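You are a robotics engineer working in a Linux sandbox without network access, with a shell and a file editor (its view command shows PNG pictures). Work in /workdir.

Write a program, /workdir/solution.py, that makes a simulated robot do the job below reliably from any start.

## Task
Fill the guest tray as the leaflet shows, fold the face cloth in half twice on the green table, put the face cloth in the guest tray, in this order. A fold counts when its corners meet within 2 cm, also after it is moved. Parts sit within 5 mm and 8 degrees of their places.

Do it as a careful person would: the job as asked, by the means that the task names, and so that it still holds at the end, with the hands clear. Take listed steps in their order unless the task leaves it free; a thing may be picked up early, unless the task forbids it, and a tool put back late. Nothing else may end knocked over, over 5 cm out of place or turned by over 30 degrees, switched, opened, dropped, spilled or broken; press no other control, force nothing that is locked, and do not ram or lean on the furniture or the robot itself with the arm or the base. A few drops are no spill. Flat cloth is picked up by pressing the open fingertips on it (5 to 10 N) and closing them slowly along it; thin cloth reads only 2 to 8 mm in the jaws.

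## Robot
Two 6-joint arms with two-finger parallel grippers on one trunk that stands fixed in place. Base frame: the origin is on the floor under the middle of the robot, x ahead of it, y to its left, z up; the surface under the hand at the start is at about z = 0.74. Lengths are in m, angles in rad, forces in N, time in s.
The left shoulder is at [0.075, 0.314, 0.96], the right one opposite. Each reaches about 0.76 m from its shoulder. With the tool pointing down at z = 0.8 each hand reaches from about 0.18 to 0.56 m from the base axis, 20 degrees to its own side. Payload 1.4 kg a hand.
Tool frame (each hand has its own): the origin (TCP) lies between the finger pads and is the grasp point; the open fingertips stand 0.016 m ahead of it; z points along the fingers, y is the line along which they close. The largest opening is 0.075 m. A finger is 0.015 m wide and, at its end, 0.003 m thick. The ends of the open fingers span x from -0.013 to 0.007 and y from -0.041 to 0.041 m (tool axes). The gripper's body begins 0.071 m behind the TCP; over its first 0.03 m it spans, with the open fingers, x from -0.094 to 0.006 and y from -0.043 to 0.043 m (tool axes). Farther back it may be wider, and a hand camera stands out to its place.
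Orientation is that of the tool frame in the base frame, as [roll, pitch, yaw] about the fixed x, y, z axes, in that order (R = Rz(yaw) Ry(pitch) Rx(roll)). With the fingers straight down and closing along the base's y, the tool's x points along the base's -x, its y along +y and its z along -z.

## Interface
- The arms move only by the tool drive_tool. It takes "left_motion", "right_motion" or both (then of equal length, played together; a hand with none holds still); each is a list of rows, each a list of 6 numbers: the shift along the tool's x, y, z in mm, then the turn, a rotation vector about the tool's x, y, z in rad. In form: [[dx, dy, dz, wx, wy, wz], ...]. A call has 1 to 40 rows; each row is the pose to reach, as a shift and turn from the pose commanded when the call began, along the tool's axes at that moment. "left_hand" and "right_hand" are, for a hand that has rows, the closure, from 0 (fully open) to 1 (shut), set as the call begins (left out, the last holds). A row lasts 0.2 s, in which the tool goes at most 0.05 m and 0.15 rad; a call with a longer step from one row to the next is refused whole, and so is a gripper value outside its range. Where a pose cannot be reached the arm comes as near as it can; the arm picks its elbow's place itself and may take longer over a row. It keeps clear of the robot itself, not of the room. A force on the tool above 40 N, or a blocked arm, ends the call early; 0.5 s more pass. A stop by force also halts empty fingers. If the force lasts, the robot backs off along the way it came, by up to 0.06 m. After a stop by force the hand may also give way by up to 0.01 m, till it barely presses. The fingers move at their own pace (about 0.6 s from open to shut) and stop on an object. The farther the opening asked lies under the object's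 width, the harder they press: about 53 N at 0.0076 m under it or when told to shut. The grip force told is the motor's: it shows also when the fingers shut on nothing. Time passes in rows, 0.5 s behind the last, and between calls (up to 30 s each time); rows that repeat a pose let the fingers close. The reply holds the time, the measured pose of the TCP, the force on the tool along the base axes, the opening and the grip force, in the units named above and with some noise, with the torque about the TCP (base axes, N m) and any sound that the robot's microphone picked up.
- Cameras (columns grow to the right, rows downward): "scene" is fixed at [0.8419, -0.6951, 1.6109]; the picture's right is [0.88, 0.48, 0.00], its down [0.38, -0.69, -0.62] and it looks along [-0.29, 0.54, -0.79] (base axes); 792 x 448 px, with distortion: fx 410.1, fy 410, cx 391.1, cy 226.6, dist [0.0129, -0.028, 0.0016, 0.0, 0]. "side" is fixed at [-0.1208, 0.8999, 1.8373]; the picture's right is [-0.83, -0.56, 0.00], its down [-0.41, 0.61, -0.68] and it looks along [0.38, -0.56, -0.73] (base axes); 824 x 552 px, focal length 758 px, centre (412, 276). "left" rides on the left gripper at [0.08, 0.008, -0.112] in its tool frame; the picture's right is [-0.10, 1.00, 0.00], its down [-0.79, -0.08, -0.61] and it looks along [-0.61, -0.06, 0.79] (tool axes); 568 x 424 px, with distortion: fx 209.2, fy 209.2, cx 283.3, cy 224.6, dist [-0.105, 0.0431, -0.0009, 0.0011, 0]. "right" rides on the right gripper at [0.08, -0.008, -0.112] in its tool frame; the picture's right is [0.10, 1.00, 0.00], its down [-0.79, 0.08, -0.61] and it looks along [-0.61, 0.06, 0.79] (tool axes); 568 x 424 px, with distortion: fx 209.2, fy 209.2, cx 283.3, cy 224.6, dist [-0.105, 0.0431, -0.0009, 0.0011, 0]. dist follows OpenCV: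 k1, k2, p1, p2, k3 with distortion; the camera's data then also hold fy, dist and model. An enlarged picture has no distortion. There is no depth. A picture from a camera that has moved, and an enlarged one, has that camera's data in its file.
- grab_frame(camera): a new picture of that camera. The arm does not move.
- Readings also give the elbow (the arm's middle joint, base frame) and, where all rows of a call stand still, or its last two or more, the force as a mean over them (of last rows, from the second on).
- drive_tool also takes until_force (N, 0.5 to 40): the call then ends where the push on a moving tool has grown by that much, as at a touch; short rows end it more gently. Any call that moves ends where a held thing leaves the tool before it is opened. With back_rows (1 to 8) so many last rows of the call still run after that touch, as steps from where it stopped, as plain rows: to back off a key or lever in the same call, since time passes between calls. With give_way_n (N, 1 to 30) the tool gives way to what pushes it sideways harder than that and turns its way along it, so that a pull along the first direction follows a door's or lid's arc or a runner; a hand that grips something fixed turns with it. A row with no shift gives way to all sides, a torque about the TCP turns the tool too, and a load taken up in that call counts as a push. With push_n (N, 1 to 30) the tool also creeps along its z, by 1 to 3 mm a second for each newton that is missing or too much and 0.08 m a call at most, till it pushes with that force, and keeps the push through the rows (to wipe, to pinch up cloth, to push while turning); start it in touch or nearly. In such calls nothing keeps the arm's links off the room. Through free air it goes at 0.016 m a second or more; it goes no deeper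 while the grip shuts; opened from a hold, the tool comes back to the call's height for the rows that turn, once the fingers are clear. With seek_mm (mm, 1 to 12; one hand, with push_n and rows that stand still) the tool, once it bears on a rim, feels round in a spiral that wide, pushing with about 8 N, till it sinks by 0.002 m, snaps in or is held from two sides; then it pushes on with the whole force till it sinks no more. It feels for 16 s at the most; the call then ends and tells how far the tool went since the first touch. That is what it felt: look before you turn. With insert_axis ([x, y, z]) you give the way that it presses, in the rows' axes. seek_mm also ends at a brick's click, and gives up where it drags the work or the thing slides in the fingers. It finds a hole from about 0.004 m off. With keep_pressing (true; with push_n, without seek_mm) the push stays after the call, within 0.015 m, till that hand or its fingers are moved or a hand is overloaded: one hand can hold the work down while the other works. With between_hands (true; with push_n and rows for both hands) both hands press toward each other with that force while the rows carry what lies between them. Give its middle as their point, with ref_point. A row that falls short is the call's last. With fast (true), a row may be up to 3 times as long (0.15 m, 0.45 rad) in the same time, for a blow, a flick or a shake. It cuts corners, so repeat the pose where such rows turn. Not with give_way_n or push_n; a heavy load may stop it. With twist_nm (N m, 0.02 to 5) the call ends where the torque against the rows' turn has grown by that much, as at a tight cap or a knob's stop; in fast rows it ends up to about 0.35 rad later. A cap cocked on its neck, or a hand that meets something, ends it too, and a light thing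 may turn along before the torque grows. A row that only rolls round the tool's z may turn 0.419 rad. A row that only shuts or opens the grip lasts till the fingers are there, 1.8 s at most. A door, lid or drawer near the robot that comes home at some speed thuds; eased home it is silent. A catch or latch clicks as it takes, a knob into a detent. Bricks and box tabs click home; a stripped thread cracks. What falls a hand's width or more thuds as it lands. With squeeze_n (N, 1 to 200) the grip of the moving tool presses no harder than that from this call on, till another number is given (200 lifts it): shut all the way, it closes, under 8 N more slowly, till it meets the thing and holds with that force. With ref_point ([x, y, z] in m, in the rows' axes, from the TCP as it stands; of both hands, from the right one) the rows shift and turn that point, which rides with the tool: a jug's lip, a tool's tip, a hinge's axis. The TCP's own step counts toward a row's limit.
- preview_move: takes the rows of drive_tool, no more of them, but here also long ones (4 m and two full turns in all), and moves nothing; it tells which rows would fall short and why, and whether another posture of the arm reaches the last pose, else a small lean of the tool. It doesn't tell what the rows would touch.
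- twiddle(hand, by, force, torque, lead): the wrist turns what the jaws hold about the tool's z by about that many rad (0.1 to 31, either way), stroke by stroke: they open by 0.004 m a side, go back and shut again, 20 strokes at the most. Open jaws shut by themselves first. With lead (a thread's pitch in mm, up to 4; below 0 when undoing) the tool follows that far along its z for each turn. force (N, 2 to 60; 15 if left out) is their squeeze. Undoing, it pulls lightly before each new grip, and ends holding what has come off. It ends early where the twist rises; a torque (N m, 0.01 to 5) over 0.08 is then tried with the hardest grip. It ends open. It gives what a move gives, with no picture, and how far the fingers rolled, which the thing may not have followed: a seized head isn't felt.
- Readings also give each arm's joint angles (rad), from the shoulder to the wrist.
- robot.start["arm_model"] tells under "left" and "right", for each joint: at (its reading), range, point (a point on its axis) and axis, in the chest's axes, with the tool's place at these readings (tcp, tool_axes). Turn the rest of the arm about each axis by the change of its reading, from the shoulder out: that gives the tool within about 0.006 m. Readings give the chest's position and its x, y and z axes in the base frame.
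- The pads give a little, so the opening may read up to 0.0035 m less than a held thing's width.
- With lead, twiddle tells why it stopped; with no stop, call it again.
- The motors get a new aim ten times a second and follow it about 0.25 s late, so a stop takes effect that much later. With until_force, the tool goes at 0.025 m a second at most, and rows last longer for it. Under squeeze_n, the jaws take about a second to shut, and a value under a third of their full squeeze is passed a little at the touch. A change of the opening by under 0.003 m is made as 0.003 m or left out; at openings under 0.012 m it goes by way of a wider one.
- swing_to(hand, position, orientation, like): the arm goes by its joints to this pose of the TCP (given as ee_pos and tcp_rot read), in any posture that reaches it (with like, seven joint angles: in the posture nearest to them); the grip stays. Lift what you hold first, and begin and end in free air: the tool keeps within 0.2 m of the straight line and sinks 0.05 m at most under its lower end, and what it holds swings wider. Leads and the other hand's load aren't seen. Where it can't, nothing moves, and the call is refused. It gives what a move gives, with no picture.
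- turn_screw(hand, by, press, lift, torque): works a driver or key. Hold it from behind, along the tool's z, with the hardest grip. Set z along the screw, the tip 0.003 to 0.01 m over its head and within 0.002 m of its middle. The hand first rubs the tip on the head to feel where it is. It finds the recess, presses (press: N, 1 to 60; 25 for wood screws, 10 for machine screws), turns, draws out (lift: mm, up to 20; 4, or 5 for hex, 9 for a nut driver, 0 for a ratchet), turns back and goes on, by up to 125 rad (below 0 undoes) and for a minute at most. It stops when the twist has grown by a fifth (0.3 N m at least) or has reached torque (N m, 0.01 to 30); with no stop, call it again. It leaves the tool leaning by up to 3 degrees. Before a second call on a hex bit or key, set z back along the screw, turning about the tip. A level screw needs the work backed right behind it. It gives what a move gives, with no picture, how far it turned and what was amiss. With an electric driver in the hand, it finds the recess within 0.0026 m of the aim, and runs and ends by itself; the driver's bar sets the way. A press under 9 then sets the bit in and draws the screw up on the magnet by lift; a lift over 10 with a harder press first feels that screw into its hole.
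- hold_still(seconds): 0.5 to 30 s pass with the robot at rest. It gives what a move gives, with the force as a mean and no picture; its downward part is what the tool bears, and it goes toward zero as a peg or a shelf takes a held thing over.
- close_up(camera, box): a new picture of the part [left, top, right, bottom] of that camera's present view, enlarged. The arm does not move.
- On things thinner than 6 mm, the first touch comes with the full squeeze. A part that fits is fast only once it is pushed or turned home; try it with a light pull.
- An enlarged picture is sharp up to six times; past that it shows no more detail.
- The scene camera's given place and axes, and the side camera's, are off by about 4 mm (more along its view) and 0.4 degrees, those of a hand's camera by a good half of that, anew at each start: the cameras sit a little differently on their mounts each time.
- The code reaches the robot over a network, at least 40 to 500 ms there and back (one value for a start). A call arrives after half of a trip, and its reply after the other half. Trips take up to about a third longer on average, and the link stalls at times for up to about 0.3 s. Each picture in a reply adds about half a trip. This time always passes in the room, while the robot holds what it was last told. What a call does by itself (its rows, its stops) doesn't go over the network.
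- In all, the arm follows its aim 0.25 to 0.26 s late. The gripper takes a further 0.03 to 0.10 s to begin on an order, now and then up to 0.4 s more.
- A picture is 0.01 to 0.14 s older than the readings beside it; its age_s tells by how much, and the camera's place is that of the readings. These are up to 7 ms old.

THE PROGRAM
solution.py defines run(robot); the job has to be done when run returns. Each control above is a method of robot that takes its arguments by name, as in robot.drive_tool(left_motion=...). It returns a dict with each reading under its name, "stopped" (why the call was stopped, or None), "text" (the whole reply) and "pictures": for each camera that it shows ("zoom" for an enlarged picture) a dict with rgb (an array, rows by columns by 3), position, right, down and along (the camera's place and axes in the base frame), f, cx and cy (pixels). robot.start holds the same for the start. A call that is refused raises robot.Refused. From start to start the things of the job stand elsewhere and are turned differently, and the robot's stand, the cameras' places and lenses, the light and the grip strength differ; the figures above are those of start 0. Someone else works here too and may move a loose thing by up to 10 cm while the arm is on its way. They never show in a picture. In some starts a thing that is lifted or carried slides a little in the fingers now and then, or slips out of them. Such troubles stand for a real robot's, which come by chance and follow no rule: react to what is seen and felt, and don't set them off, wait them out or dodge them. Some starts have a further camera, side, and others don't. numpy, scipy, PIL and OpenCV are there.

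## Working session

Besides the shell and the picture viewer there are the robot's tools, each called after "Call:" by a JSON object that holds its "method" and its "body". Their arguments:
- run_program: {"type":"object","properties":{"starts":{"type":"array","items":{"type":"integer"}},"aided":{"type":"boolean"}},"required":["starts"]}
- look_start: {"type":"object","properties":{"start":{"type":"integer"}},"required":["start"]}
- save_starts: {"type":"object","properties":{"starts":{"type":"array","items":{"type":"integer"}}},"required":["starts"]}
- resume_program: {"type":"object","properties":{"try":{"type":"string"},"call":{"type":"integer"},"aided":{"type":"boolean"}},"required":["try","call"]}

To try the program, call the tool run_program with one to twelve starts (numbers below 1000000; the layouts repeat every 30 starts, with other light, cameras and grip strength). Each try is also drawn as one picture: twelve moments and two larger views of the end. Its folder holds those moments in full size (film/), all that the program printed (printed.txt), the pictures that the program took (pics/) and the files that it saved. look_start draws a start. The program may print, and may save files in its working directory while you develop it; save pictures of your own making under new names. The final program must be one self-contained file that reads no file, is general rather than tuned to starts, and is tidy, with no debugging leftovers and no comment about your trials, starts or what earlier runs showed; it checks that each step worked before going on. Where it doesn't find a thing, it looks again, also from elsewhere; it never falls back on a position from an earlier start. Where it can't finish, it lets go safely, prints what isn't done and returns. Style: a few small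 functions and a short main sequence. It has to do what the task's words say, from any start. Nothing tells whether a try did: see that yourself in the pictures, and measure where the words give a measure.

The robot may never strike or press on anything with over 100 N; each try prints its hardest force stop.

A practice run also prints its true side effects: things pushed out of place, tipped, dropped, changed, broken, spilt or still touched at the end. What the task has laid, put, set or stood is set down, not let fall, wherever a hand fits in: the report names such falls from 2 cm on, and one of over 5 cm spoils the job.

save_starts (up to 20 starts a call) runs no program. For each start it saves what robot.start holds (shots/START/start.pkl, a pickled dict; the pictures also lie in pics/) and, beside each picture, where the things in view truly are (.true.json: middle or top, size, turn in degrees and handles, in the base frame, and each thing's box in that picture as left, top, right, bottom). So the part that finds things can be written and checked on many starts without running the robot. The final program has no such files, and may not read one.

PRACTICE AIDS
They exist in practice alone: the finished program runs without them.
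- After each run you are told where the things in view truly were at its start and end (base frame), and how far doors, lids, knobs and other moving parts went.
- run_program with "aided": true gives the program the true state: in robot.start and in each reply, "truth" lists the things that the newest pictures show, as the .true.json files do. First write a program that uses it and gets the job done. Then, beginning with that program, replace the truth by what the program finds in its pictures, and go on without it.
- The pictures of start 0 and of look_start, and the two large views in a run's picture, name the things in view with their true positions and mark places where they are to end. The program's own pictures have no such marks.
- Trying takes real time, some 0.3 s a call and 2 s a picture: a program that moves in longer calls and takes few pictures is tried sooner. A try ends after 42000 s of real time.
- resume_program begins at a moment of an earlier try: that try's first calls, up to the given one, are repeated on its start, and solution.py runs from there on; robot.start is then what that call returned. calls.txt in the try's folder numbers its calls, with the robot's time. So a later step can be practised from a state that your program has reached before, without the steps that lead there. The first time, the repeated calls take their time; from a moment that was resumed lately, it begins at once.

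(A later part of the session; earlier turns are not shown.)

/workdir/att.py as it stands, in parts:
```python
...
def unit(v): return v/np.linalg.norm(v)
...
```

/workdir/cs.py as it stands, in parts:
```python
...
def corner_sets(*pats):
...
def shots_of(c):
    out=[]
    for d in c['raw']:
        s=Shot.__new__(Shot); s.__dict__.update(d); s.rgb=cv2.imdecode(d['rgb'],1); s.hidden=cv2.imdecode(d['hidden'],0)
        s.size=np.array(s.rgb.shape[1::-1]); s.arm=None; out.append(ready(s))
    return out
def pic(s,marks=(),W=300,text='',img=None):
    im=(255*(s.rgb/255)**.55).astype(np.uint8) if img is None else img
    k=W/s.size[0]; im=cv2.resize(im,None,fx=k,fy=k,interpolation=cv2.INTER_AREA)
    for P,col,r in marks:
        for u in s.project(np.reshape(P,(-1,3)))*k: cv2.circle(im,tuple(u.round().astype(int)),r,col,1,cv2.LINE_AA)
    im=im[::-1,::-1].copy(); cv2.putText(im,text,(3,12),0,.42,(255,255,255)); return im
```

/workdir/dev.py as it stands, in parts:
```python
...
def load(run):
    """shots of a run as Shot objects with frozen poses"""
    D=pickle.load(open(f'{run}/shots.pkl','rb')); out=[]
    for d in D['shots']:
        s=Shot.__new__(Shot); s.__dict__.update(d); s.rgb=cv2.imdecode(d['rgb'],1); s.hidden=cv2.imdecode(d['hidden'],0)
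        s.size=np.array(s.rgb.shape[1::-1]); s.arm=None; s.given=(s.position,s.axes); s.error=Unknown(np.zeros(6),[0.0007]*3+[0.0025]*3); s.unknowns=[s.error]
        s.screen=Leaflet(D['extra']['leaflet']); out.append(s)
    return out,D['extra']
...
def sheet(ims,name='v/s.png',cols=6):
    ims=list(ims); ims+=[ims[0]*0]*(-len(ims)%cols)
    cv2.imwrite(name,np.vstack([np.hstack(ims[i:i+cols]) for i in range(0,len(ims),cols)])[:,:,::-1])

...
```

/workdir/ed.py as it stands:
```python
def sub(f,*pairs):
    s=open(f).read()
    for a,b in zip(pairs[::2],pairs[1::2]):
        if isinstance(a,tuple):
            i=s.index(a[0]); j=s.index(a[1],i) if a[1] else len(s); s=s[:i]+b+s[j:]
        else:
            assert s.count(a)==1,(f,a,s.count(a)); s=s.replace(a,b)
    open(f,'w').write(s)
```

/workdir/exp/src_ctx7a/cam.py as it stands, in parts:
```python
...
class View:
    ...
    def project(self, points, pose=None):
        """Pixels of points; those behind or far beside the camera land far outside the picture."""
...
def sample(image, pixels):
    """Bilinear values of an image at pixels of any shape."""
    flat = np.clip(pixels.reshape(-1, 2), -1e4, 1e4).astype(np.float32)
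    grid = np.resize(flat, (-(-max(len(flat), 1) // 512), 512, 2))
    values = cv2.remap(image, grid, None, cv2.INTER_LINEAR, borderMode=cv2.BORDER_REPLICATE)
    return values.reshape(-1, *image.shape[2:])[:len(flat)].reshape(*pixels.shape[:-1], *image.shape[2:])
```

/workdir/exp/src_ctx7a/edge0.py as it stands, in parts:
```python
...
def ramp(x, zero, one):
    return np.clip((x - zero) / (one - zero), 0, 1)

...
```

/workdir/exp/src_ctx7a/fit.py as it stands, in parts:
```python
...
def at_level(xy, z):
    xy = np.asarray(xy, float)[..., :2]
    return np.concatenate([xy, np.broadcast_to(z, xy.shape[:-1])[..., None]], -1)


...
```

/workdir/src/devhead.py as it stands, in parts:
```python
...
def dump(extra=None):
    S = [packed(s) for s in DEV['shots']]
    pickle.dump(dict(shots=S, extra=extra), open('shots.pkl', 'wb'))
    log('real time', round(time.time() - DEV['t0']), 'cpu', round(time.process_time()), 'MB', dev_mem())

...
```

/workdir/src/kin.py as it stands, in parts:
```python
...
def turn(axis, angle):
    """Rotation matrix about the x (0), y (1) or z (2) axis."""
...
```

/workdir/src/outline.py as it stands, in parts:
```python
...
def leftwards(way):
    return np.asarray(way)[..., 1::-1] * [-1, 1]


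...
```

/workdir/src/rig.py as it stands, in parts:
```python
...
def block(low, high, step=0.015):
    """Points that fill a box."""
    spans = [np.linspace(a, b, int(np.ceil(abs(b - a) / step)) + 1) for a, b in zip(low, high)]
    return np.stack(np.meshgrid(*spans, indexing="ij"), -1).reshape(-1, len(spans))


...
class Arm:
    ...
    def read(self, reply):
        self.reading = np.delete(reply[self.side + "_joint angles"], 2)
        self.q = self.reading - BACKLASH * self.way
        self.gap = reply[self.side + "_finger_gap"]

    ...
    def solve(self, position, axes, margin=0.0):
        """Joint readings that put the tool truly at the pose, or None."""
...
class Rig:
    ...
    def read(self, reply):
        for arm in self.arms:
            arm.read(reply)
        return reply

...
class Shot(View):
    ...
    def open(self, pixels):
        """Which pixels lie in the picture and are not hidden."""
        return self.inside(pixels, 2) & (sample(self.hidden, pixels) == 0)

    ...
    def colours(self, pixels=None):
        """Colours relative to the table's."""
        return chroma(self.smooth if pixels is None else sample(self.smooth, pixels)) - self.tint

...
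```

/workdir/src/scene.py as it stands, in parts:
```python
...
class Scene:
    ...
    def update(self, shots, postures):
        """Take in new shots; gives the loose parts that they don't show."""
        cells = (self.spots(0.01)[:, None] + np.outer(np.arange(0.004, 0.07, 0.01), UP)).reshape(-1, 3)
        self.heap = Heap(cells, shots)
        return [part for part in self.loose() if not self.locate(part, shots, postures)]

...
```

View /workdir/v/s.png

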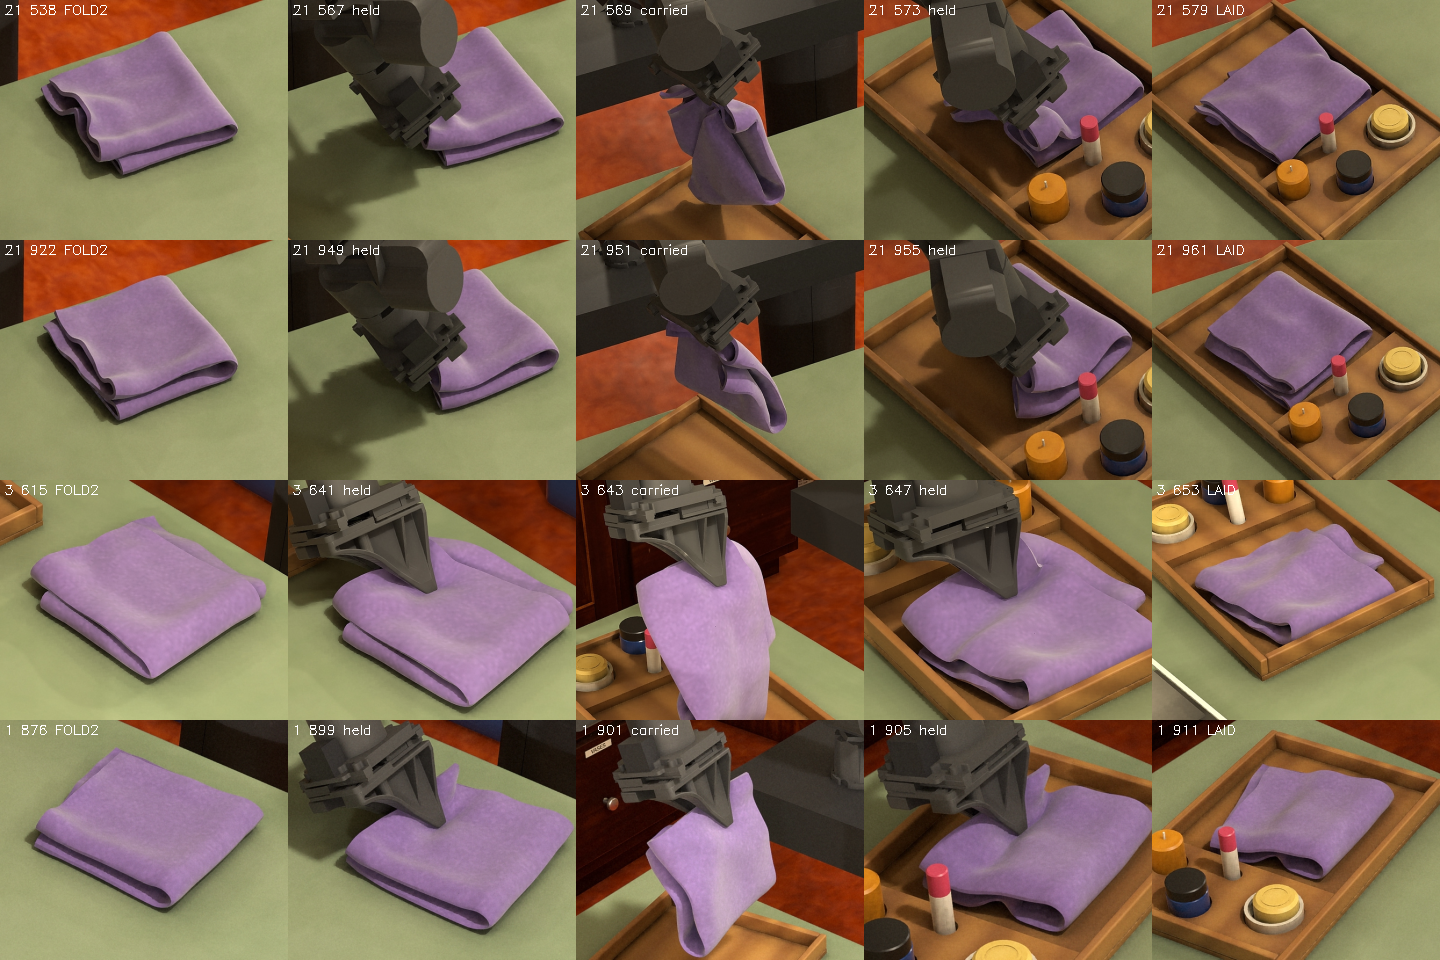

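```bash
cd /workdir
cat > exp/det.py <<'E'
P=dict(cell=.0003,sig=1.0,g0=3,arm=.007,cont=.5,spread=35,soft=1.0,thr=.25,floor=.004)
def edge_maps(image,angles):
    def slopes(sigma):
        b=cv2.GaussianBlur(image,(0,0),sigma); return np.gradient(b,axis=(1,0))
    gx,gy=slopes(P['sig']); hx,hy=slopes(3*P['sig'])
    xx,xy,yy=(gx*gx).sum(-1),(gx*gy).sum(-1),(gy*gy).sum(-1)
    m=np.sqrt(xx+yy); sharp=np.maximum(m-P['soft']*np.sqrt((hx*hx+hy*hy).sum(-1)),0)
    noise=P['g0']*np.median(m[m>0])
    e=sharp**2/(sharp**2+noise**2)
    ang=0.5*np.arctan2(*[cv2.GaussianBlur(a,(0,0),1.0) for a in (2*xy,xx-yy)])
    return [cv2.dilate((e*np.sin(ang-a)**16).astype(np.float32),np.ones((3,3),np.uint8)) for a in angles],e
def stroke(angle,a,b,n):
    g=np.stack(np.meshgrid(*[np.arange(-n,n+1)]*2),-1)@turn(2,angle)[:2,:2]
    k=np.maximum(1-np.abs(g[...,1]),0)*(g[...,0]>=a*n)*(g[...,0]<=b*n)
    return (k/k.sum()).astype(np.float32)
def chevrons(shot,corner,inward,level):
    u,v=unit(inward-leftwards(inward)),unit(inward+leftwards(inward))
    grid=at_level(corner+np.stack(np.meshgrid(*[np.arange(-.035,.06,P['cell'])]*2),-1)@[u,v],level)
    pixels=shot.project(grid); seen=shot.open(pixels)
    image=np.sqrt(sample(shot.smooth,pixels)+4)
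    turns=np.radians(np.arange(-P['spread'],P['spread']+1,5)); angles=np.r_[turns,turns+np.pi/2]
    maps,e=edge_maps(image*seen[...,None],angles); n=int(P['arm']/P['cell']); inner=cv2.erode(seen.astype(np.uint8),np.ones((11,11),np.uint8))
    rays=[]
    for a,m in zip(angles,maps):
        near,far,back=[cv2.filter2D(m*inner,-1,stroke(a,*r,n)) for r in ((.1,.5),(.5,1),(-.6,-.15))]
        rays.append(np.minimum(near,far)-P['cont']*back)
    k=len(turns); A,B=np.max(rays[:k],0),np.max(rays[k:],0); S=np.sqrt(np.maximum(A,0)*np.maximum(B,0))
    top=(S==ndimage.maximum_filter(S,11))&(S>P['thr'])
    return grid[top],S[top],dict(image=image,e=e*inner,S=S,top=top)
E
python3 - <<'E'
exec(open('/workdir/cs.py').read()); exec(open('/workdir/exp/det.py').read())
X=[c for c in corner_sets('059_*') if c['note']=='C3']; ims=[]; P['g0']=1.5
for i in (0,3):
    c=X[i]; S=shots_of(c); r1=[];r2=[]
    for s in S:
        t=time.time(); pts,sc,d=chevrons(s,c['corner'],c['inward'],.757); print(round(time.time()-t,2),sc.round(2))
        im=np.clip(d['image']*16,0,255).astype(np.uint8)
        for y,x in np.argwhere(d['top']): cv2.circle(im,(x,y),int(d['S'][y,x]*8),(255,255,0),1)
        r1.append(im); r2.append(np.repeat((d['e']*255).astype(np.uint8)[...,None],3,2))
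    ims+=r1+r2
sheet(ims,cols=5)
E
```

```text
1.23 [0.54 0.26 0.3  0.65 0.59 0.26 0.36 0.67 0.63 0.54 0.36 0.41 0.33 0.27 0.28 0.3  0.25 0.3  0.27 0.31 0.41 0.28 0.38 0.31 0.29 0.38 0.31 0.26 0.25 0.29 0.3 ]
1.21 [0.31 0.28 0.87 0.67 0.75 0.96 0.26 0.66 0.3  0.86 0.26 0.42 0.52 0.35 0.64 0.29 0.25 0.28]
1.28 [0.3  0.26 0.25 0.26 0.29 0.35 0.31 0.33 0.38 0.32 0.35 0.26 0.3  0.89 0.26 0.55 0.55 0.4  0.4  0.45 0.52 0.26 0.29 0.31 0.25 0.32 0.31 0.29 0.25 0.88 0.25 0.32 0.26 0.3  0.79 0.26 0.3  0.26]
1.21 [0.37 0.27 0.46 0.39 0.34 0.43 0.28 0.36 0.52 0.49 0.61 0.87 0.29 0.63 0.27 0.25 0.35 0.46 0.52 0.31 0.61 0.36 0.35 0.27 0.3  0.33 0.26 0.37 0.31 0.37 0.38 0.86 0.38 0.38 0.5  0.48 0.38 0.25 0.92
 0.32 0.59 0.61]
1.21 [0.26 0.25 0.92 0.27 0.26 0.98 0.28 0.27 0.29 0.29 0.6  0.91 0.32 0.28 0.78 0.56 0.97 0.26 0.26 0.29 0.28 0.28]
1.2 [0.27 0.56 0.49 0.34 0.7  0.72 0.37 0.7  0.33 0.45 0.44 0.34 0.48 0.86 0.67 0.27 0.31 0.27 0.37 0.26 0.38 0.33 0.28 0.26]
1.33 [0.28 0.31 0.93 0.26 0.39 0.25 0.74 0.34 0.59 0.37 0.37 0.35 0.88 0.35 0.34 0.55 0.65 0.31 0.29 0.29]
1.33 [0.91 0.28 0.95 0.52 0.71 0.47 0.27 0.33 0.48 0.33 0.31 0.3  0.37 0.48 0.46 0.28 0.67 0.43 0.35]
1.1 [0.65 0.41 0.38 0.31 0.39 0.92 0.59 0.46 0.29 0.41 0.65 0.38 0.77 0.54 0.4  0.47 0.27 0.4  0.36 0.58 0.25 0.3  0.25 0.28 0.36 0.3  0.34 0.5  0.41 0.33]
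0.96 [0.31 0.61 0.96 0.31 0.38 0.31 0.69 0.53 0.33 0.32 0.29 0.52 0.53 0.35 0.27 0.56 0.28 0.26 0.28]
```

View /workdir/v/s.png

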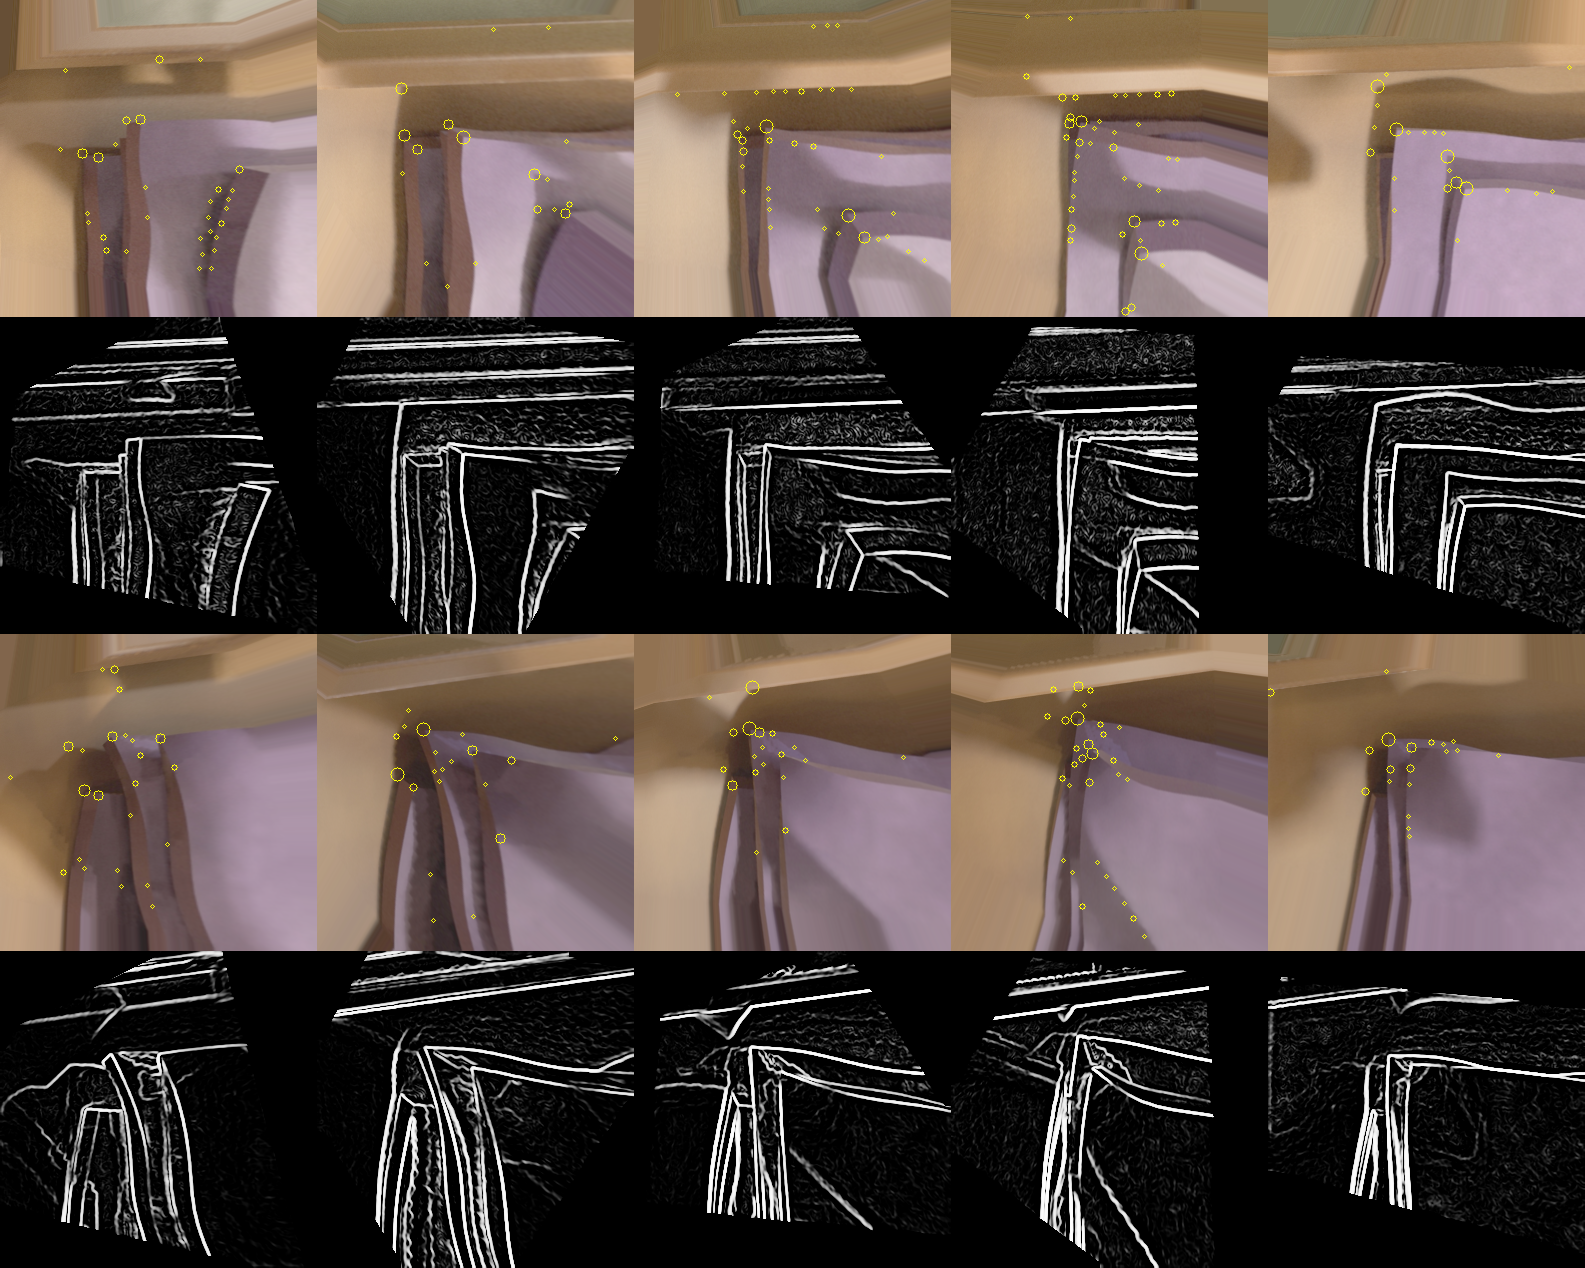

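```bash
cd /workdir && cat > exp/det.py <<'E'
P=dict(cell=.0003,sig=.8,wide=2.5,g0=1.0,arm=.006,cont=.5,spread=35,soft=1.4,thr=.3,tan=2.,tol=.0012,acc=.3,lo=.05,hi=.2,dep=.003)
def stroke(angle,a,b,n):
    g=np.stack(np.meshgrid(*[np.arange(-n,n+1)]*2),-1)@turn(2,angle)[:2,:2]
    k=np.maximum(1-np.abs(g[...,1]),0)*(g[...,0]>=a*n)*(g[...,0]<=b*n)
    return (k/k.sum()).astype(np.float32)
def chevrons(shot,corner,inward,level):
    u,v=unit(inward-leftwards(inward)),unit(inward+leftwards(inward))
    grid=at_level(corner+np.stack(np.meshgrid(*[np.arange(-.035,.06,P['cell'])]*2),-1)@[u,v],level)
    pixels=shot.project(grid); seen=cv2.erode(shot.open(pixels).astype(np.uint8),np.ones((7,7),np.uint8))>0
    if not seen.any(): return np.zeros((0,3)),np.zeros(0),None
    image=np.sqrt(sample(shot.smooth,pixels)+4)
    fine,coarse=[np.stack(np.gradient(cv2.GaussianBlur(image,(0,0),s),axis=(1,0))) for s in (P['sig'],P['wide'])]
    FF,FC=np.einsum('iyxc,jyxc->yxij',fine,fine).reshape(*seen.shape,4),np.einsum('iyxc,jyxc->yxij',fine,coarse).reshape(*seen.shape,4)
    noise=P['g0']**2*np.median((FF[...,0]+FF[...,3])[seen]); n=int(P['arm']/P['cell'])
    def ray(a):
        t,m=turn(2,a)[:2,:2].T.astype(np.float32); tt,mm=np.outer(t,t).ravel(),np.outer(m,m).ravel()
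        e=np.maximum(FF@(mm-P['tan']*tt)-P['soft']*np.maximum(FC@mm,0),0)**2/(FF@mm+1e-6)
        e=cv2.dilate((e/(e+noise)*seen).astype(np.float32),np.ones((3,3),np.uint8))
        near,far,back=[cv2.filter2D(e,-1,stroke(a,*r,n)) for r in ((.1,.5),(.5,1),(-.7,-.2))]
        return np.minimum(near,far)-P['cont']*back
    turns=np.radians(np.arange(-P['spread'],P['spread']+1,7))
    A,B=[np.max([ray(a+q) for a in turns],0,initial=0) for q in (0,np.pi/2)]
    c=shot.colours(shot.project(grid+at_level(P['dep']*inward,0.)))
    cloth=cv2.blur(ramp(c[...,1]+.5*c[...,0],P['lo'],P['hi']),(7,7))
    S=np.sqrt(A*B)*ramp(cloth,.1,.5)
    top=(S==ndimage.maximum_filter(S,11))&(S>P['thr'])
    return grid[top],S[top],dict(image=image,S=S,top=top)
def triangulate(views,ground):
    eyes=np.concatenate([np.broadcast_to(e,p.shape) for e,p,s in views]); rays=unit(np.concatenate([p for e,p,s in views])-eyes)
    w=np.concatenate([s for e,p,s in views]); own=np.concatenate([np.full(len(s),i) for i,(e,p,s) in enumerate(views)])
    flat=np.eye(3)-rays[:,:,None]*rays[:,None]; feet=np.einsum('nij,nj->ni',flat,eyes)
    i,j=np.nonzero(own[:,None]<own)
    if not len(i): return np.zeros((0,4))
    pts=np.linalg.solve(flat[i]+flat[j],(feet[i]+feet[j])[...,None])[...,0]
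    pts=pts[(pts[:,2]>ground-.005)&(pts[:,2]<ground+.045)]
    near=np.exp(-.5*np.sum((np.einsum('nij,pj->pni',flat,pts)-feet)**2,-1)/P['tol']**2); out=[]
    while len(pts):
        votes=near*w; total=sum(votes[:,own==k].max(1,initial=0) for k in range(len(views)))/len(views)
        b=total.argmax()
        if total[b]<.2: break
        out.append([*np.linalg.solve(np.tensordot(votes[b],flat,1)+1e-4*np.eye(3),votes[b]@feet+1e-4*pts[b]),total[b]])
        w=w*(near[b]<.2)
    return np.reshape(out,(-1,4))
def ground(c): return .746 if c['note']=='C3' else .74
def detect(c): return [(s.position,*chevrons(s,c['corner'],c['inward'],ground(c)+(.012 if len(c['true'])==4 else .006))[:2]) for s in shots_of(c)]
def match(c,F):
    G=block([-.007]*3,[.007]*3,.001); d=F[None,:,None,:3]-G[:,None,None]-c['true']; d[...,2]=np.maximum(np.abs(d[...,2])-.002,0); D=np.linalg.norm(d,axis=-1)
    b=((np.exp(-(D/.002)**2)*F[:,3:]).max(1,initial=0).sum(1)-20*np.linalg.norm(G,axis=1)).argmax(); return G[b],D[b]
E
cat > ev.py <<'E'
exec(open('/workdir/cs.py').read()); exec(open('/workdir/exp/det.py').read())
import multiprocessing as mp
cv2.setNumThreads(1)
X=corner_sets('058_*','059_*'); P.update(eval('dict(%s)'%(sys.argv[1] if len(sys.argv)>1 else '')))
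t=time.time()
with mp.Pool(2) as pool: V=pool.map(detect,X)
pickle.dump(V,open('/tmp/V.pkl','wb')); print(round(time.time()-t))
hits=[];fps=[]
for k,(c,v) in enumerate(zip(X,V)):
    F=triangulate(v,ground(c)); off,D=match(c,F); h=((D<.003)*F[:,3:]).max(0,initial=0); bad=D.min(1)>.003
    dxy=np.linalg.norm(F[:,None,:2]-off[:2]-c['true'][:,:2],axis=2)
    fp=[(round(F[i,3]*100),round(dxy[i].min()*1000)) for i in np.flatnonzero(bad) if F[i,3]>.25 and dxy[i].min()>.003]
    hits+=list(h); fps+=[f[0]/100 for f in fp]
    if len(sys.argv)>2: print(k,c['name'][4:],len(v),round(c['span']),*(h*100).round().astype(int),fp or '')
for a in (.25,.3,.35,.4,.5): print(a,round(np.mean(np.array(hits)>a),2),np.sum(np.array(fps)>a),end=' | ')
E
OMP_NUM_THREADS=1 python3 ev.py "" 1
```

```text
77
0 7 c623 C2 5 19 22 0 73 81 [(46, 3), (40, 8), (39, 4), (37, 13), (36, 15), (36, 10), (34, 20), (32, 8), (31, 9), (31, 13), (30, 4), (29, 12), (29, 4), (29, 20), (28, 6), (28, 7), (27, 27), (27, 9), (27, 7), (26, 8), (26, 15)]
1 7 c661 C3 5 23 59 0 53 0 [(41, 22), (39, 3), (38, 12), (38, 5), (33, 9), (30, 22), (30, 12), (30, 6), (30, 10), (29, 7), (29, 16), (28, 22), (27, 6), (27, 6), (25, 30), (25, 22)]
2 7 c847 C0 5 3 57 66 [(73, 26), (57, 8), (55, 4), (54, 3), (51, 15), (49, 29), (47, 8), (44, 15), (44, 7), (41, 11), (41, 20), (40, 16), (40, 21), (39, 41), (38, 15), (37, 47), (37, 15), (37, 14), (37, 15), (34, 24), (32, 20), (31, 26), (31, 39), (30, 33), (30, 20), (30, 10), (30, 36), (29, 11), (29, 17), (28, 8), (27, 46), (27, 25), (27, 30), (25, 31)]
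3 7 c858 C1 5 21 72 71 [(58, 18), (55, 3), (52, 18), (37, 26), (36, 4), (34, 30), (34, 10), (33, 13), (30, 16), (29, 8), (29, 7), (28, 15), (28, 7), (28, 25), (28, 19), (27, 12), (26, 7), (25, 10), (25, 29), (25, 5)]
4 7 c889 C2 5 32 0 84 67 80 [(48, 8), (42, 9), (41, 10), (40, 13), (38, 3), (37, 5), (36, 15), (36, 14), (36, 22), (35, 13), (35, 19), (35, 15), (34, 7), (34, 15), (34, 25), (33, 4), (33, 16), (32, 7), (32, 8), (31, 11), (30, 6), (30, 13), (30, 21), (28, 13), (27, 21), (27, 18), (26, 7), (26, 24), (26, 14), (25, 8), (25, 8)]
5 1 c415 C0 4 5 69 89 [(60, 23), (56, 35), (56, 31), (45, 30), (44, 16), (41, 13), (40, 7), (40, 10), (39, 25), (39, 18), (39, 22), (38, 41), (36, 6), (36, 14), (35, 14), (35, 34), (34, 12), (33, 30), (33, 6), (32, 6), (31, 50), (31, 8), (31, 40), (30, 22), (30, 29), (30, 11), (29, 20), (29, 29), (29, 19), (28, 7), (26, 13), (26, 19), (25, 9), (25, 23)]
6 1 c424 C1 2 26 91 97 [(54, 13), (50, 11), (50, 4), (47, 21), (46, 8), (44, 5), (44, 9), (38, 11), (38, 22), (37, 23), (37, 11), (37, 16), (36, 8), (33, 40)]
7 1 c450 C2 4 16 44 31 75 84 [(64, 4), (40, 18), (39, 18), (38, 9), (37, 16), (36, 10), (36, 14), (35, 21), (33, 15), (32, 15), (31, 10), (31, 20), (31, 4), (30, 9), (30, 12), (30, 21), (29, 10), (29, 11), (28, 29), (28, 6), (27, 22), (27, 21), (26, 13), (26, 10), (25, 29)]
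8 1 c486 C3 5 18 54 0 72 37 [(52, 5), (42, 5), (37, 12), (35, 15), (34, 19), (33, 3), (32, 10), (29, 29), (28, 15), (26, 23), (25, 6)]
9 1 c627 C0 3 9 77 71 [(90, 10), (65, 8), (63, 13), (56, 4), (55, 6), (54, 13), (46, 4), (43, 6), (43, 4), (42, 25), (41, 15), (40, 18), (39, 11), (38, 42), (38, 23), (36, 24), (35, 41), (33, 29), (33, 25), (32, 15), (32, 48), (31, 4), (31, 5), (31, 35), (30, 12), (30, 36), (30, 42), (29, 32), (29, 39), (29, 24), (29, 22), (28, 26), (27, 10), (26, 36), (26, 12), (25, 50), (25, 12)]
10 1 c634 C1 2 14 98 98 [(47, 46), (42, 12), (37, 16), (37, 14), (36, 4), (35, 12), (35, 12), (34, 9), (34, 46), (34, 19), (32, 12)]
11 1 c659 C2 3 16 31 68 0 90 [(49, 10), (48, 13), (44, 26), (44, 4), (42, 15), (42, 24), (40, 34), (39, 34), (39, 12), (39, 32), (38, 6), (38, 26), (37, 3), (37, 9), (36, 16), (36, 17), (36, 8), (33, 22), (32, 50), (32, 36), (32, 40), (30, 30), (30, 55), (30, 21), (30, 14), (29, 32), (29, 12), (29, 22), (29, 32), (29, 41), (29, 35), (29, 9), (28, 43), (28, 56), (28, 10), (28, 36), (27, 15), (27, 32), (27, 29), (27, 3), (26, 24), (26, 48), (26, 10), (26, 13), (26, 44), (25, 18), (25, 5)]
12 1 c693 C3 5 14 39 59 0 59 [(38, 16), (37, 3), (36, 6), (36, 12), (36, 5), (34, 8), (33, 9), (32, 9), (31, 13), (30, 36), (30, 9), (27, 8), (27, 28), (27, 15), (27, 13), (26, 5), (26, 29)]
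13 1 c850 C0 3 3 75 0 [(73, 7), (71, 8), (71, 12), (65, 10), (59, 14), (57, 4), (56, 9), (49, 9), (46, 5), (45, 5), (44, 11), (43, 11), (43, 15), (41, 33), (41, 42), (41, 16), (38, 43), (38, 13), (36, 55), (36, 26), (35, 41), (34, 17), (32, 51), (32, 39), (32, 22), (32, 12), (32, 19), (31, 23), (30, 26), (30, 22), (30, 23), (30, 39), (29, 9), (29, 50), (28, 15), (28, 25), (27, 27), (26, 27), (26, 48), (26, 19)]
14 1 c857 C1 2 15 80 92 [(63, 13), (63, 10), (62, 18), (54, 38), (53, 14), (45, 10), (42, 7), (40, 13), (39, 19), (35, 23), (30, 9)]
15 1 c884 C2 3 13 67 0 66 60 [(71, 5), (68, 9), (55, 6), (38, 29), (37, 13), (36, 19), (34, 7), (34, 48), (33, 11), (32, 36), (32, 25), (31, 4), (31, 3), (31, 16), (29, 23), (29, 21), (29, 5), (29, 6), (29, 20), (28, 27), (27, 33), (27, 48), (27, 34), (27, 38), (26, 23), (26, 37), (26, 18), (26, 64), (26, 13), (26, 43), (25, 15), (25, 43)]
16 14 c326 C0 3 12 76 77 [(87, 9), (82, 15), (70, 8), (69, 14), (67, 4), (63, 27), (58, 4), (58, 5), (57, 14), (55, 12), (51, 22), (49, 9), (48, 29), (48, 15), (45, 8), (44, 7), (43, 46), (43, 36), (42, 25), (41, 8), (39, 31), (38, 25), (37, 43), (37, 17), (36, 46), (35, 36), (35, 18), (35, 17), (33, 28), (33, 13), (30, 4), (30, 14), (29, 6), (29, 40), (28, 51), (28, 28), (27, 12), (26, 16), (26, 60), (26, 34), (25, 51)]
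17 14 c333 C1 2 24 98 96 [(85, 11), (73, 3), (62, 6), (58, 27), (53, 12), (52, 23), (52, 31), (48, 13), (46, 34), (46, 6), (45, 40), (45, 4), (44, 29), (44, 8), (44, 14), (43, 5), (42, 22), (42, 45), (40, 14), (40, 11), (39, 15), (39, 12), (38, 23), (37, 42), (37, 47), (34, 17), (31, 24), (31, 7), (31, 5), (30, 9), (29, 38), (28, 4), (25, 28)]
18 14 c361 C2 3 30 93 0 0 85 [(69, 28), (56, 8), (54, 15), (47, 8), (46, 30), (46, 4), (46, 6), (46, 31), (44, 11), (44, 7), (43, 15), (42, 14), (42, 7), (41, 10), (40, 29), (40, 14), (40, 14), (37, 30), (37, 8), (35, 12), (35, 9), (34, 4), (34, 5), (34, 9), (34, 23), (34, 37), (33, 20), (33, 24), (33, 15), (33, 29), (33, 32), (32, 31), (31, 12), (31, 6), (30, 10), (30, 25), (29, 16), (29, 36), (29, 17), (28, 8), (28, 21), (28, 28), (28, 11), (27, 5), (27, 7), (27, 40), (26, 6)]
19 14 c397 C3 2 26 95 0 0 46 [(61, 8), (60, 5), (58, 9), (56, 7), (54, 8), (52, 10), (51, 16), (51, 5), (49, 18), (46, 19), (46, 27), (46, 11), (45, 6), (44, 14), (44, 15), (42, 13), (42, 9), (40, 13), (40, 4), (39, 17), (39, 14), (36, 9), (35, 6), (29, 14), (27, 19), (27, 8)]
20 19 c553 C0 4 11 83 77 [(68, 26), (54, 23), (53, 8), (46, 7), (43, 4), (41, 27), (39, 24), (36, 3), (33, 19), (32, 24), (32, 6), (31, 26), (30, 19), (28, 18), (27, 4), (27, 13), (27, 35), (27, 15), (26, 22), (25, 9), (25, 32)]
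21 19 c562 C1 2 19 96 98 [(83, 8), (71, 25), (70, 15), (68, 7), (64, 5), (57, 6), (53, 31), (50, 22), (47, 19), (45, 6), (44, 11), (40, 17), (40, 11), (39, 33), (38, 4), (37, 12), (34, 18), (34, 10), (33, 7)]
22 19 c588 C2 3 23 83 0 40 63 [(51, 39), (48, 16), (46, 40), (44, 11), (42, 3), (42, 34), (41, 26), (39, 19), (38, 36), (37, 42), (37, 15), (35, 36), (35, 16), (35, 34), (35, 38), (34, 23), (33, 37), (33, 6), (33, 39), (32, 36), (32, 32), (31, 16), (31, 14), (30, 5), (30, 10), (29, 41), (28, 6), (28, 31), (27, 22), (26, 4), (26, 22), (26, 13)]
23 19 c625 C3 5 19 61 70 28 67 [(43, 7), (35, 5), (34, 11), (34, 8), (33, 13), (33, 7), (30, 5), (28, 15), (25, 9), (25, 6)]
24 19 c764 C0 3 9 71 72 [(61, 3), (55, 8), (48, 3), (47, 5), (46, 6), (45, 22), (43, 51), (41, 11), (41, 17), (39, 34), (38, 6), (35, 20), (34, 5), (34, 25), (33, 15), (33, 45), (31, 16), (30, 37), (30, 23), (28, 14), (27, 27), (27, 41), (26, 29), (26, 12), (26, 8), (26, 16)]
25 19 c771 C1 2 27 0 86 [(91, 17), (91, 3), (77, 5), (74, 5), (59, 8), (56, 9), (55, 9), (47, 19), (47, 9), (46, 24), (43, 9), (42, 37), (40, 35), (38, 22), (38, 26), (37, 7), (35, 12), (35, 14), (30, 10), (29, 36), (27, 4), (27, 16), (26, 19), (26, 22)]
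26 19 c800 C2 3 29 85 0 56 0 [(62, 11), (61, 4), (47, 19), (42, 7), (38, 10), (35, 13), (32, 5), (32, 27), (31, 3), (30, 13), (30, 20), (29, 20), (26, 7), (25, 7), (25, 19)]
27 19 c836 C3 5 22 0 0 70 31 [(51, 39), (41, 6), (40, 12), (34, 3), (31, 7), (30, 9), (30, 23), (28, 4), (27, 24), (26, 5), (26, 30), (25, 9)]
28 19 c996 C0 5 4 76 52 [(73, 20), (66, 13), (65, 9), (58, 18), (50, 28), (50, 10), (49, 10), (48, 18), (46, 12), (44, 29), (44, 11), (40, 9), (39, 18), (38, 22), (38, 10), (36, 19), (35, 45), (33, 7), (32, 17), (31, 9), (30, 43), (29, 17), (29, 23), (28, 36), (27, 34), (26, 10)]
29 19 c1007 C1 4 27 72 58 [(47, 4), (37, 26), (37, 28), (36, 15), (31, 28), (31, 25), (29, 20), (28, 16), (27, 5), (27, 11), (27, 10), (27, 14), (26, 29), (26, 17), (26, 52)]
30 19 c1038 C2 5 27 62 37 0 67 [(46, 9), (37, 15), (32, 10), (32, 11), (31, 9), (30, 9), (29, 8), (28, 17), (27, 10), (27, 9), (27, 11), (25, 9)]
31 19 c1077 C3 5 25 83 0 0 60 [(45, 12), (30, 7), (30, 9), (29, 11), (28, 12), (26, 11), (25, 7)]
32 21 c301 C0 5 6 63 42 [(76, 24), (68, 5), (60, 12), (57, 6), (56, 26), (54, 19), (50, 5), (48, 8), (47, 16), (46, 14), (43, 24), (43, 33), (42, 9), (39, 10), (39, 22), (37, 5), (37, 5), (36, 18), (34, 15), (31, 37), (30, 38), (30, 31), (29, 13), (28, 19), (28, 30), (27, 31), (26, 13), (26, 40), (25, 43), (25, 17)]
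33 21 c312 C1 5 26 82 72 [(36, 13), (36, 5), (35, 17), (35, 6), (34, 26), (33, 25), (33, 26), (32, 20), (31, 13), (31, 11), (31, 33), (31, 7), (29, 5), (29, 13), (29, 10), (27, 31), (27, 10), (26, 27), (26, 7), (25, 22), (25, 23), (25, 12)]
34 21 c346 C2 5 34 36 73 0 72 [(54, 17), (51, 5), (51, 5), (50, 9), (49, 9), (44, 14), (43, 3), (42, 12), (39, 6), (38, 12), (38, 7), (34, 41), (34, 5), (34, 6), (31, 15), (31, 10), (30, 11), (29, 15), (28, 3), (27, 13), (27, 18), (27, 23), (27, 6), (27, 7), (26, 16), (26, 10), (26, 27), (26, 15)]
35 21 c385 C3 4 26 50 54 0 37 [(46, 7), (43, 8), (35, 13), (32, 11), (31, 9), (30, 25), (30, 30), (30, 14), (30, 4), (29, 8), (27, 8), (27, 34), (26, 9), (26, 10)]
36 21 c501 C0 5 4 61 72 [(64, 3), (52, 10), (45, 9), (45, 22), (41, 49), (37, 14), (34, 14), (33, 9), (32, 38), (32, 7), (30, 15), (30, 14), (30, 20), (29, 25), (29, 29), (27, 35), (27, 14), (27, 29), (25, 27)]
37 21 c513 C1 5 14 64 70 [(43, 24), (37, 4), (33, 32), (33, 11), (31, 6), (31, 29), (31, 23), (30, 6), (28, 24), (28, 3), (28, 30), (27, 10), (27, 4), (27, 15), (27, 46), (27, 37), (27, 20), (26, 22)]
38 21 c546 C2 5 26 47 0 63 71 [(49, 5), (40, 4), (37, 10), (36, 22), (34, 28), (34, 4), (33, 11), (31, 3), (29, 9), (29, 7), (29, 9), (29, 14), (27, 10), (27, 14), (26, 14), (26, 8), (26, 10), (26, 19), (26, 14), (26, 33), (25, 13), (25, 22)]
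39 21 c587 C3 4 74 0 43 72 0 [(51, 6), (36, 6), (32, 23), (32, 5), (30, 16), (27, 8)]
40 21 c694 C0 5 16 84 66 [(77, 3), (54, 8), (49, 14), (40, 5), (39, 7), (38, 6), (35, 45), (34, 23), (32, 14), (32, 5), (32, 10), (31, 16), (31, 11), (29, 38), (28, 24), (27, 41), (27, 22), (27, 22), (27, 6), (27, 35), (26, 34), (26, 8), (26, 14), (25, 30)]
41 21 c705 C1 2 27 72 50 [(91, 7), (71, 16), (54, 3), (46, 7), (42, 13), (41, 5), (39, 39), (38, 24), (35, 11), (30, 4), (29, 33), (28, 11)]
42 21 c732 C2 5 28 65 82 0 71 [(39, 6), (34, 6), (33, 9), (32, 6), (32, 6), (32, 4), (30, 9), (30, 15), (29, 12), (29, 13), (28, 7), (27, 23), (26, 21), (26, 6)]
43 21 c772 C3 4 27 0 52 0 61 [(63, 3), (31, 19), (31, 12), (30, 18), (30, 6), (29, 25), (28, 9), (25, 6)]
44 21 c891 C0 5 8 74 83 [(46, 5), (41, 30), (41, 7), (35, 25), (35, 10), (34, 21), (33, 25), (33, 20), (33, 21), (33, 14), (32, 31), (32, 36), (30, 18), (30, 46), (30, 57), (30, 20), (29, 33), (29, 24), (29, 40), (28, 9), (27, 44), (26, 48)]
45 21 c902 C1 3 13 64 71 [(58, 8), (50, 19), (41, 20), (39, 28), (38, 22), (38, 26), (37, 18), (36, 7), (36, 42), (33, 16), (33, 12), (31, 31), (30, 8), (29, 5), (29, 30), (29, 23), (27, 48), (27, 9), (27, 22), (27, 33), (26, 27), (25, 34), (25, 48)]
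46 21 c930 C2 5 13 62 0 64 71 [(39, 4), (39, 6), (39, 8), (38, 6), (38, 5), (37, 5), (33, 4), (33, 3), (32, 8), (31, 12), (31, 18), (31, 24), (30, 11), (29, 17), (29, 9), (28, 12), (28, 13), (27, 21), (26, 38), (26, 21), (25, 26), (25, 8)]
47 21 c969 C3 4 16 52 24 0 51 [(64, 4), (47, 9), (43, 23), (42, 9), (41, 29), (41, 39), (37, 12), (36, 9), (35, 9), (34, 3), (34, 29), (33, 13), (32, 9), (32, 20), (31, 24), (30, 32), (30, 41), (30, 5), (30, 39), (27, 47), (27, 10), (26, 34), (26, 16)]
48 3 c360 C0 5 4 45 67 [(31, 23), (30, 7), (29, 27), (28, 4), (26, 30)]
49 3 c371 C1 2 20 71 74 [(89, 4), (83, 5), (71, 12), (69, 5), (61, 21), (60, 10), (36, 22), (35, 5), (34, 4)]
50 3 c395 C2 5 16 30 77 53 77 [(62, 3), (31, 44), (29, 31), (29, 23), (29, 9), (25, 27)]
51 3 c579 C0 5 10 30 79 [(42, 41), (34, 12), (30, 43), (27, 18), (27, 32), (26, 24), (25, 8)]
52 3 c590 C1 5 31 84 86 [(62, 23), (45, 15), (42, 11), (39, 12), (38, 11), (37, 16), (33, 5), (29, 19), (28, 8), (28, 11), (27, 13), (27, 28), (27, 25)]
53 3 c623 C2 5 37 0 0 0 76 [(81, 8), (66, 5), (56, 5), (41, 4), (37, 11), (33, 18), (33, 11), (30, 7), (30, 8), (30, 6), (30, 22)]
54 3 c825 C0 4 6 56 87 [(64, 7), (64, 16), (56, 20), (53, 15), (47, 16), (40, 25), (37, 7), (36, 12), (36, 19), (33, 30), (33, 22), (30, 20), (30, 21), (30, 36), (30, 31), (29, 15), (26, 51), (25, 25)]
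55 3 c834 C1 2 29 80 91 [(58, 23), (49, 26), (44, 21), (39, 6), (34, 18), (29, 4), (27, 16)]
56 3 c862 C2 3 25 0 87 0 84 [(37, 22), (30, 15), (29, 30), (29, 24), (29, 21), (28, 8), (27, 6), (27, 5), (25, 26)]
57 3 c896 C3 5 26 0 78 59 36 [(35, 3), (27, 4), (26, 20)]
58 5 c298 C0 5 5 74 0 [(58, 30), (54, 26), (52, 34), (41, 4), (38, 27), (36, 29), (34, 8), (34, 34), (33, 26), (32, 32), (31, 17), (31, 13), (29, 21), (29, 13), (28, 32), (26, 23), (26, 38)]
59 5 c309 C1 2 21 88 95 [(64, 11), (64, 5), (50, 7), (44, 22), (44, 13), (42, 7), (37, 33), (33, 9), (26, 10), (26, 4)]
60 5 c406 C0 5 0 88 56 [(80, 3), (53, 16), (43, 12), (41, 23), (40, 6), (38, 10), (36, 26), (35, 42), (33, 29), (33, 4), (32, 9), (31, 17), (31, 10), (30, 35), (30, 19), (30, 43), (30, 13), (29, 9), (26, 16), (26, 9), (26, 43), (25, 13)]
61 5 c417 C1 4 12 89 64 [(59, 12), (54, 10), (51, 14), (47, 12), (45, 10), (43, 12), (42, 15), (42, 26), (42, 12), (38, 16), (38, 30), (38, 24), (38, 25), (30, 8), (30, 4), (30, 33), (30, 41), (29, 18), (28, 20), (28, 16), (27, 27), (27, 36), (27, 16), (26, 20), (26, 41), (26, 20), (25, 10)]
62 5 c447 C2 5 13 53 47 66 72 [(48, 3), (46, 22), (33, 25), (33, 19), (32, 4), (30, 21), (30, 5), (30, 11), (29, 25), (26, 9), (26, 32), (26, 28), (25, 18), (25, 12)]
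63 5 c485 C3 5 25 45 60 57 0 [(55, 4), (48, 4), (35, 5), (34, 26), (34, 11), (30, 28), (30, 8), (30, 10), (29, 12), (28, 11), (28, 7), (28, 12), (27, 23), (27, 17), (27, 20), (25, 32), (25, 25)]
64 5 c590 C0 5 2 65 85 [(58, 6), (51, 18), (48, 6), (47, 24), (42, 15), (37, 13), (36, 24), (34, 23), (33, 11), (32, 35), (32, 36), (32, 10), (31, 30), (30, 13), (30, 42), (29, 9), (28, 18), (27, 17), (27, 27), (27, 22), (27, 10), (26, 24)]
65 5 c601 C1 2 23 85 86 [(41, 19), (39, 10), (38, 58), (36, 56), (34, 25), (30, 13), (28, 52), (28, 6)]
66 5 c628 C2 5 18 59 55 84 71 [(58, 5), (49, 24), (43, 3), (42, 25), (40, 18), (39, 46), (35, 8), (34, 5), (34, 4), (34, 29), (31, 21), (31, 8), (31, 15), (30, 13), (29, 22), (29, 10), (29, 14), (29, 13), (28, 21), (28, 24), (28, 10), (27, 31), (27, 28), (27, 8), (26, 7), (26, 40), (26, 13), (25, 27), (25, 16)]
67 5 c667 C3 5 19 0 49 53 44 [(48, 36), (45, 4), (44, 5), (39, 3), (37, 20), (36, 14), (35, 28), (32, 9), (31, 17), (30, 29), (30, 23), (29, 14), (29, 35), (29, 11), (28, 47), (28, 6), (28, 25), (28, 23), (27, 33), (27, 37), (26, 3), (25, 22)]
0.25 0.78 1294 | 0.3 0.77 803 | 0.35 0.76 526 | 0.4 0.72 331 | 0.5 0.66 141 | 
```

```bash
cd /workdir; python3 - <<'E'
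from ed import sub
sub('exp/det.py',"S=np.sqrt(A*B)*","S=np.minimum(A,B)*","g0=1.0","g0=1.6")
sub('ev.py',"fp or '')","fp[:2] or '')")
E
export OMP_NUM_THREADS=1; for p in "" "g0=2.5" "g0=2.5,soft=1.0" "soft=1.8" "arm=.009" "cont=.9"; do echo "$p: $(python3 ev.py "$p" | tail -1)"; done
```

```text
: 0.25 0.75 203 | 0.3 0.73 160 | 0.35 0.68 119 | 0.4 0.64 90 | 0.5 0.56 49 | 
g0=2.5: 0.25 0.74 146 | 0.3 0.7 108 | 0.35 0.62 81 | 0.4 0.58 56 | 0.5 0.48 30 | 
g0=2.5,soft=1.0: 0.25 0.76 235 | 0.3 0.72 175 | 0.35 0.68 135 | 0.4 0.64 107 | 0.5 0.56 60 | 
soft=1.8: 0.25 0.7 119 | 0.3 0.61 82 | 0.35 0.56 55 | 0.4 0.52 36 | 0.5 0.38 15 | 
arm=.009: 0.25 0.7 172 | 0.3 0.66 127 | 0.35 0.62 96 | 0.4 0.6 63 | 0.5 0.52 33 | 
cont=.9: 0.25 0.74 203 | 0.3 0.72 161 | 0.35 0.7 116 | 0.4 0.66 91 | 0.5 0.56 50 | 
```

```bash
cd /workdir && export OMP_NUM_THREADS=1; sed -i 's/g0=1.6/g0=2.2/' exp/det.py; python3 ev.py "" | tail -1; cat > fp.py <<'E'
exec(open('/workdir/cs.py').read()); exec(open('/workdir/exp/det.py').read())
X=corner_sets('058_*','059_*'); V=pickle.load(open('/tmp/V.pkl','rb')); ims=[]
for k,(c,v) in enumerate(zip(X,V)):
    F=triangulate(v,ground(c)); off,D=match(c,F); dxy=np.linalg.norm(F[:,None,:2]-off[:2]-c['true'][:,:2],axis=2).min(1)
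    bad=(F[:,3]>.4)&(dxy>.006)
    if bad.any() and len(v)>=3:
        s=shots_of(c)[-1]; ims.append(pic(s,[(c['true']+off,(255,255,0),3),(F[F[:,3]>.4,:3],(0,255,255),5),(F[bad,:3],(255,0,0),6)],W=260,text=f"{k} {c['note']} {(F[bad,3]*100).round()} z{((F[bad,2]-off[2]-ground(c))*1000).round()}"))
print(len(ims)); sheet(ims[:18],cols=6)
E
python3 fp.py
```

```text
0.25 0.72 160 | 0.3 0.69 119 | 0.35 0.67 85 | 0.4 0.6 60 | 0.5 0.51 29 | 17
```

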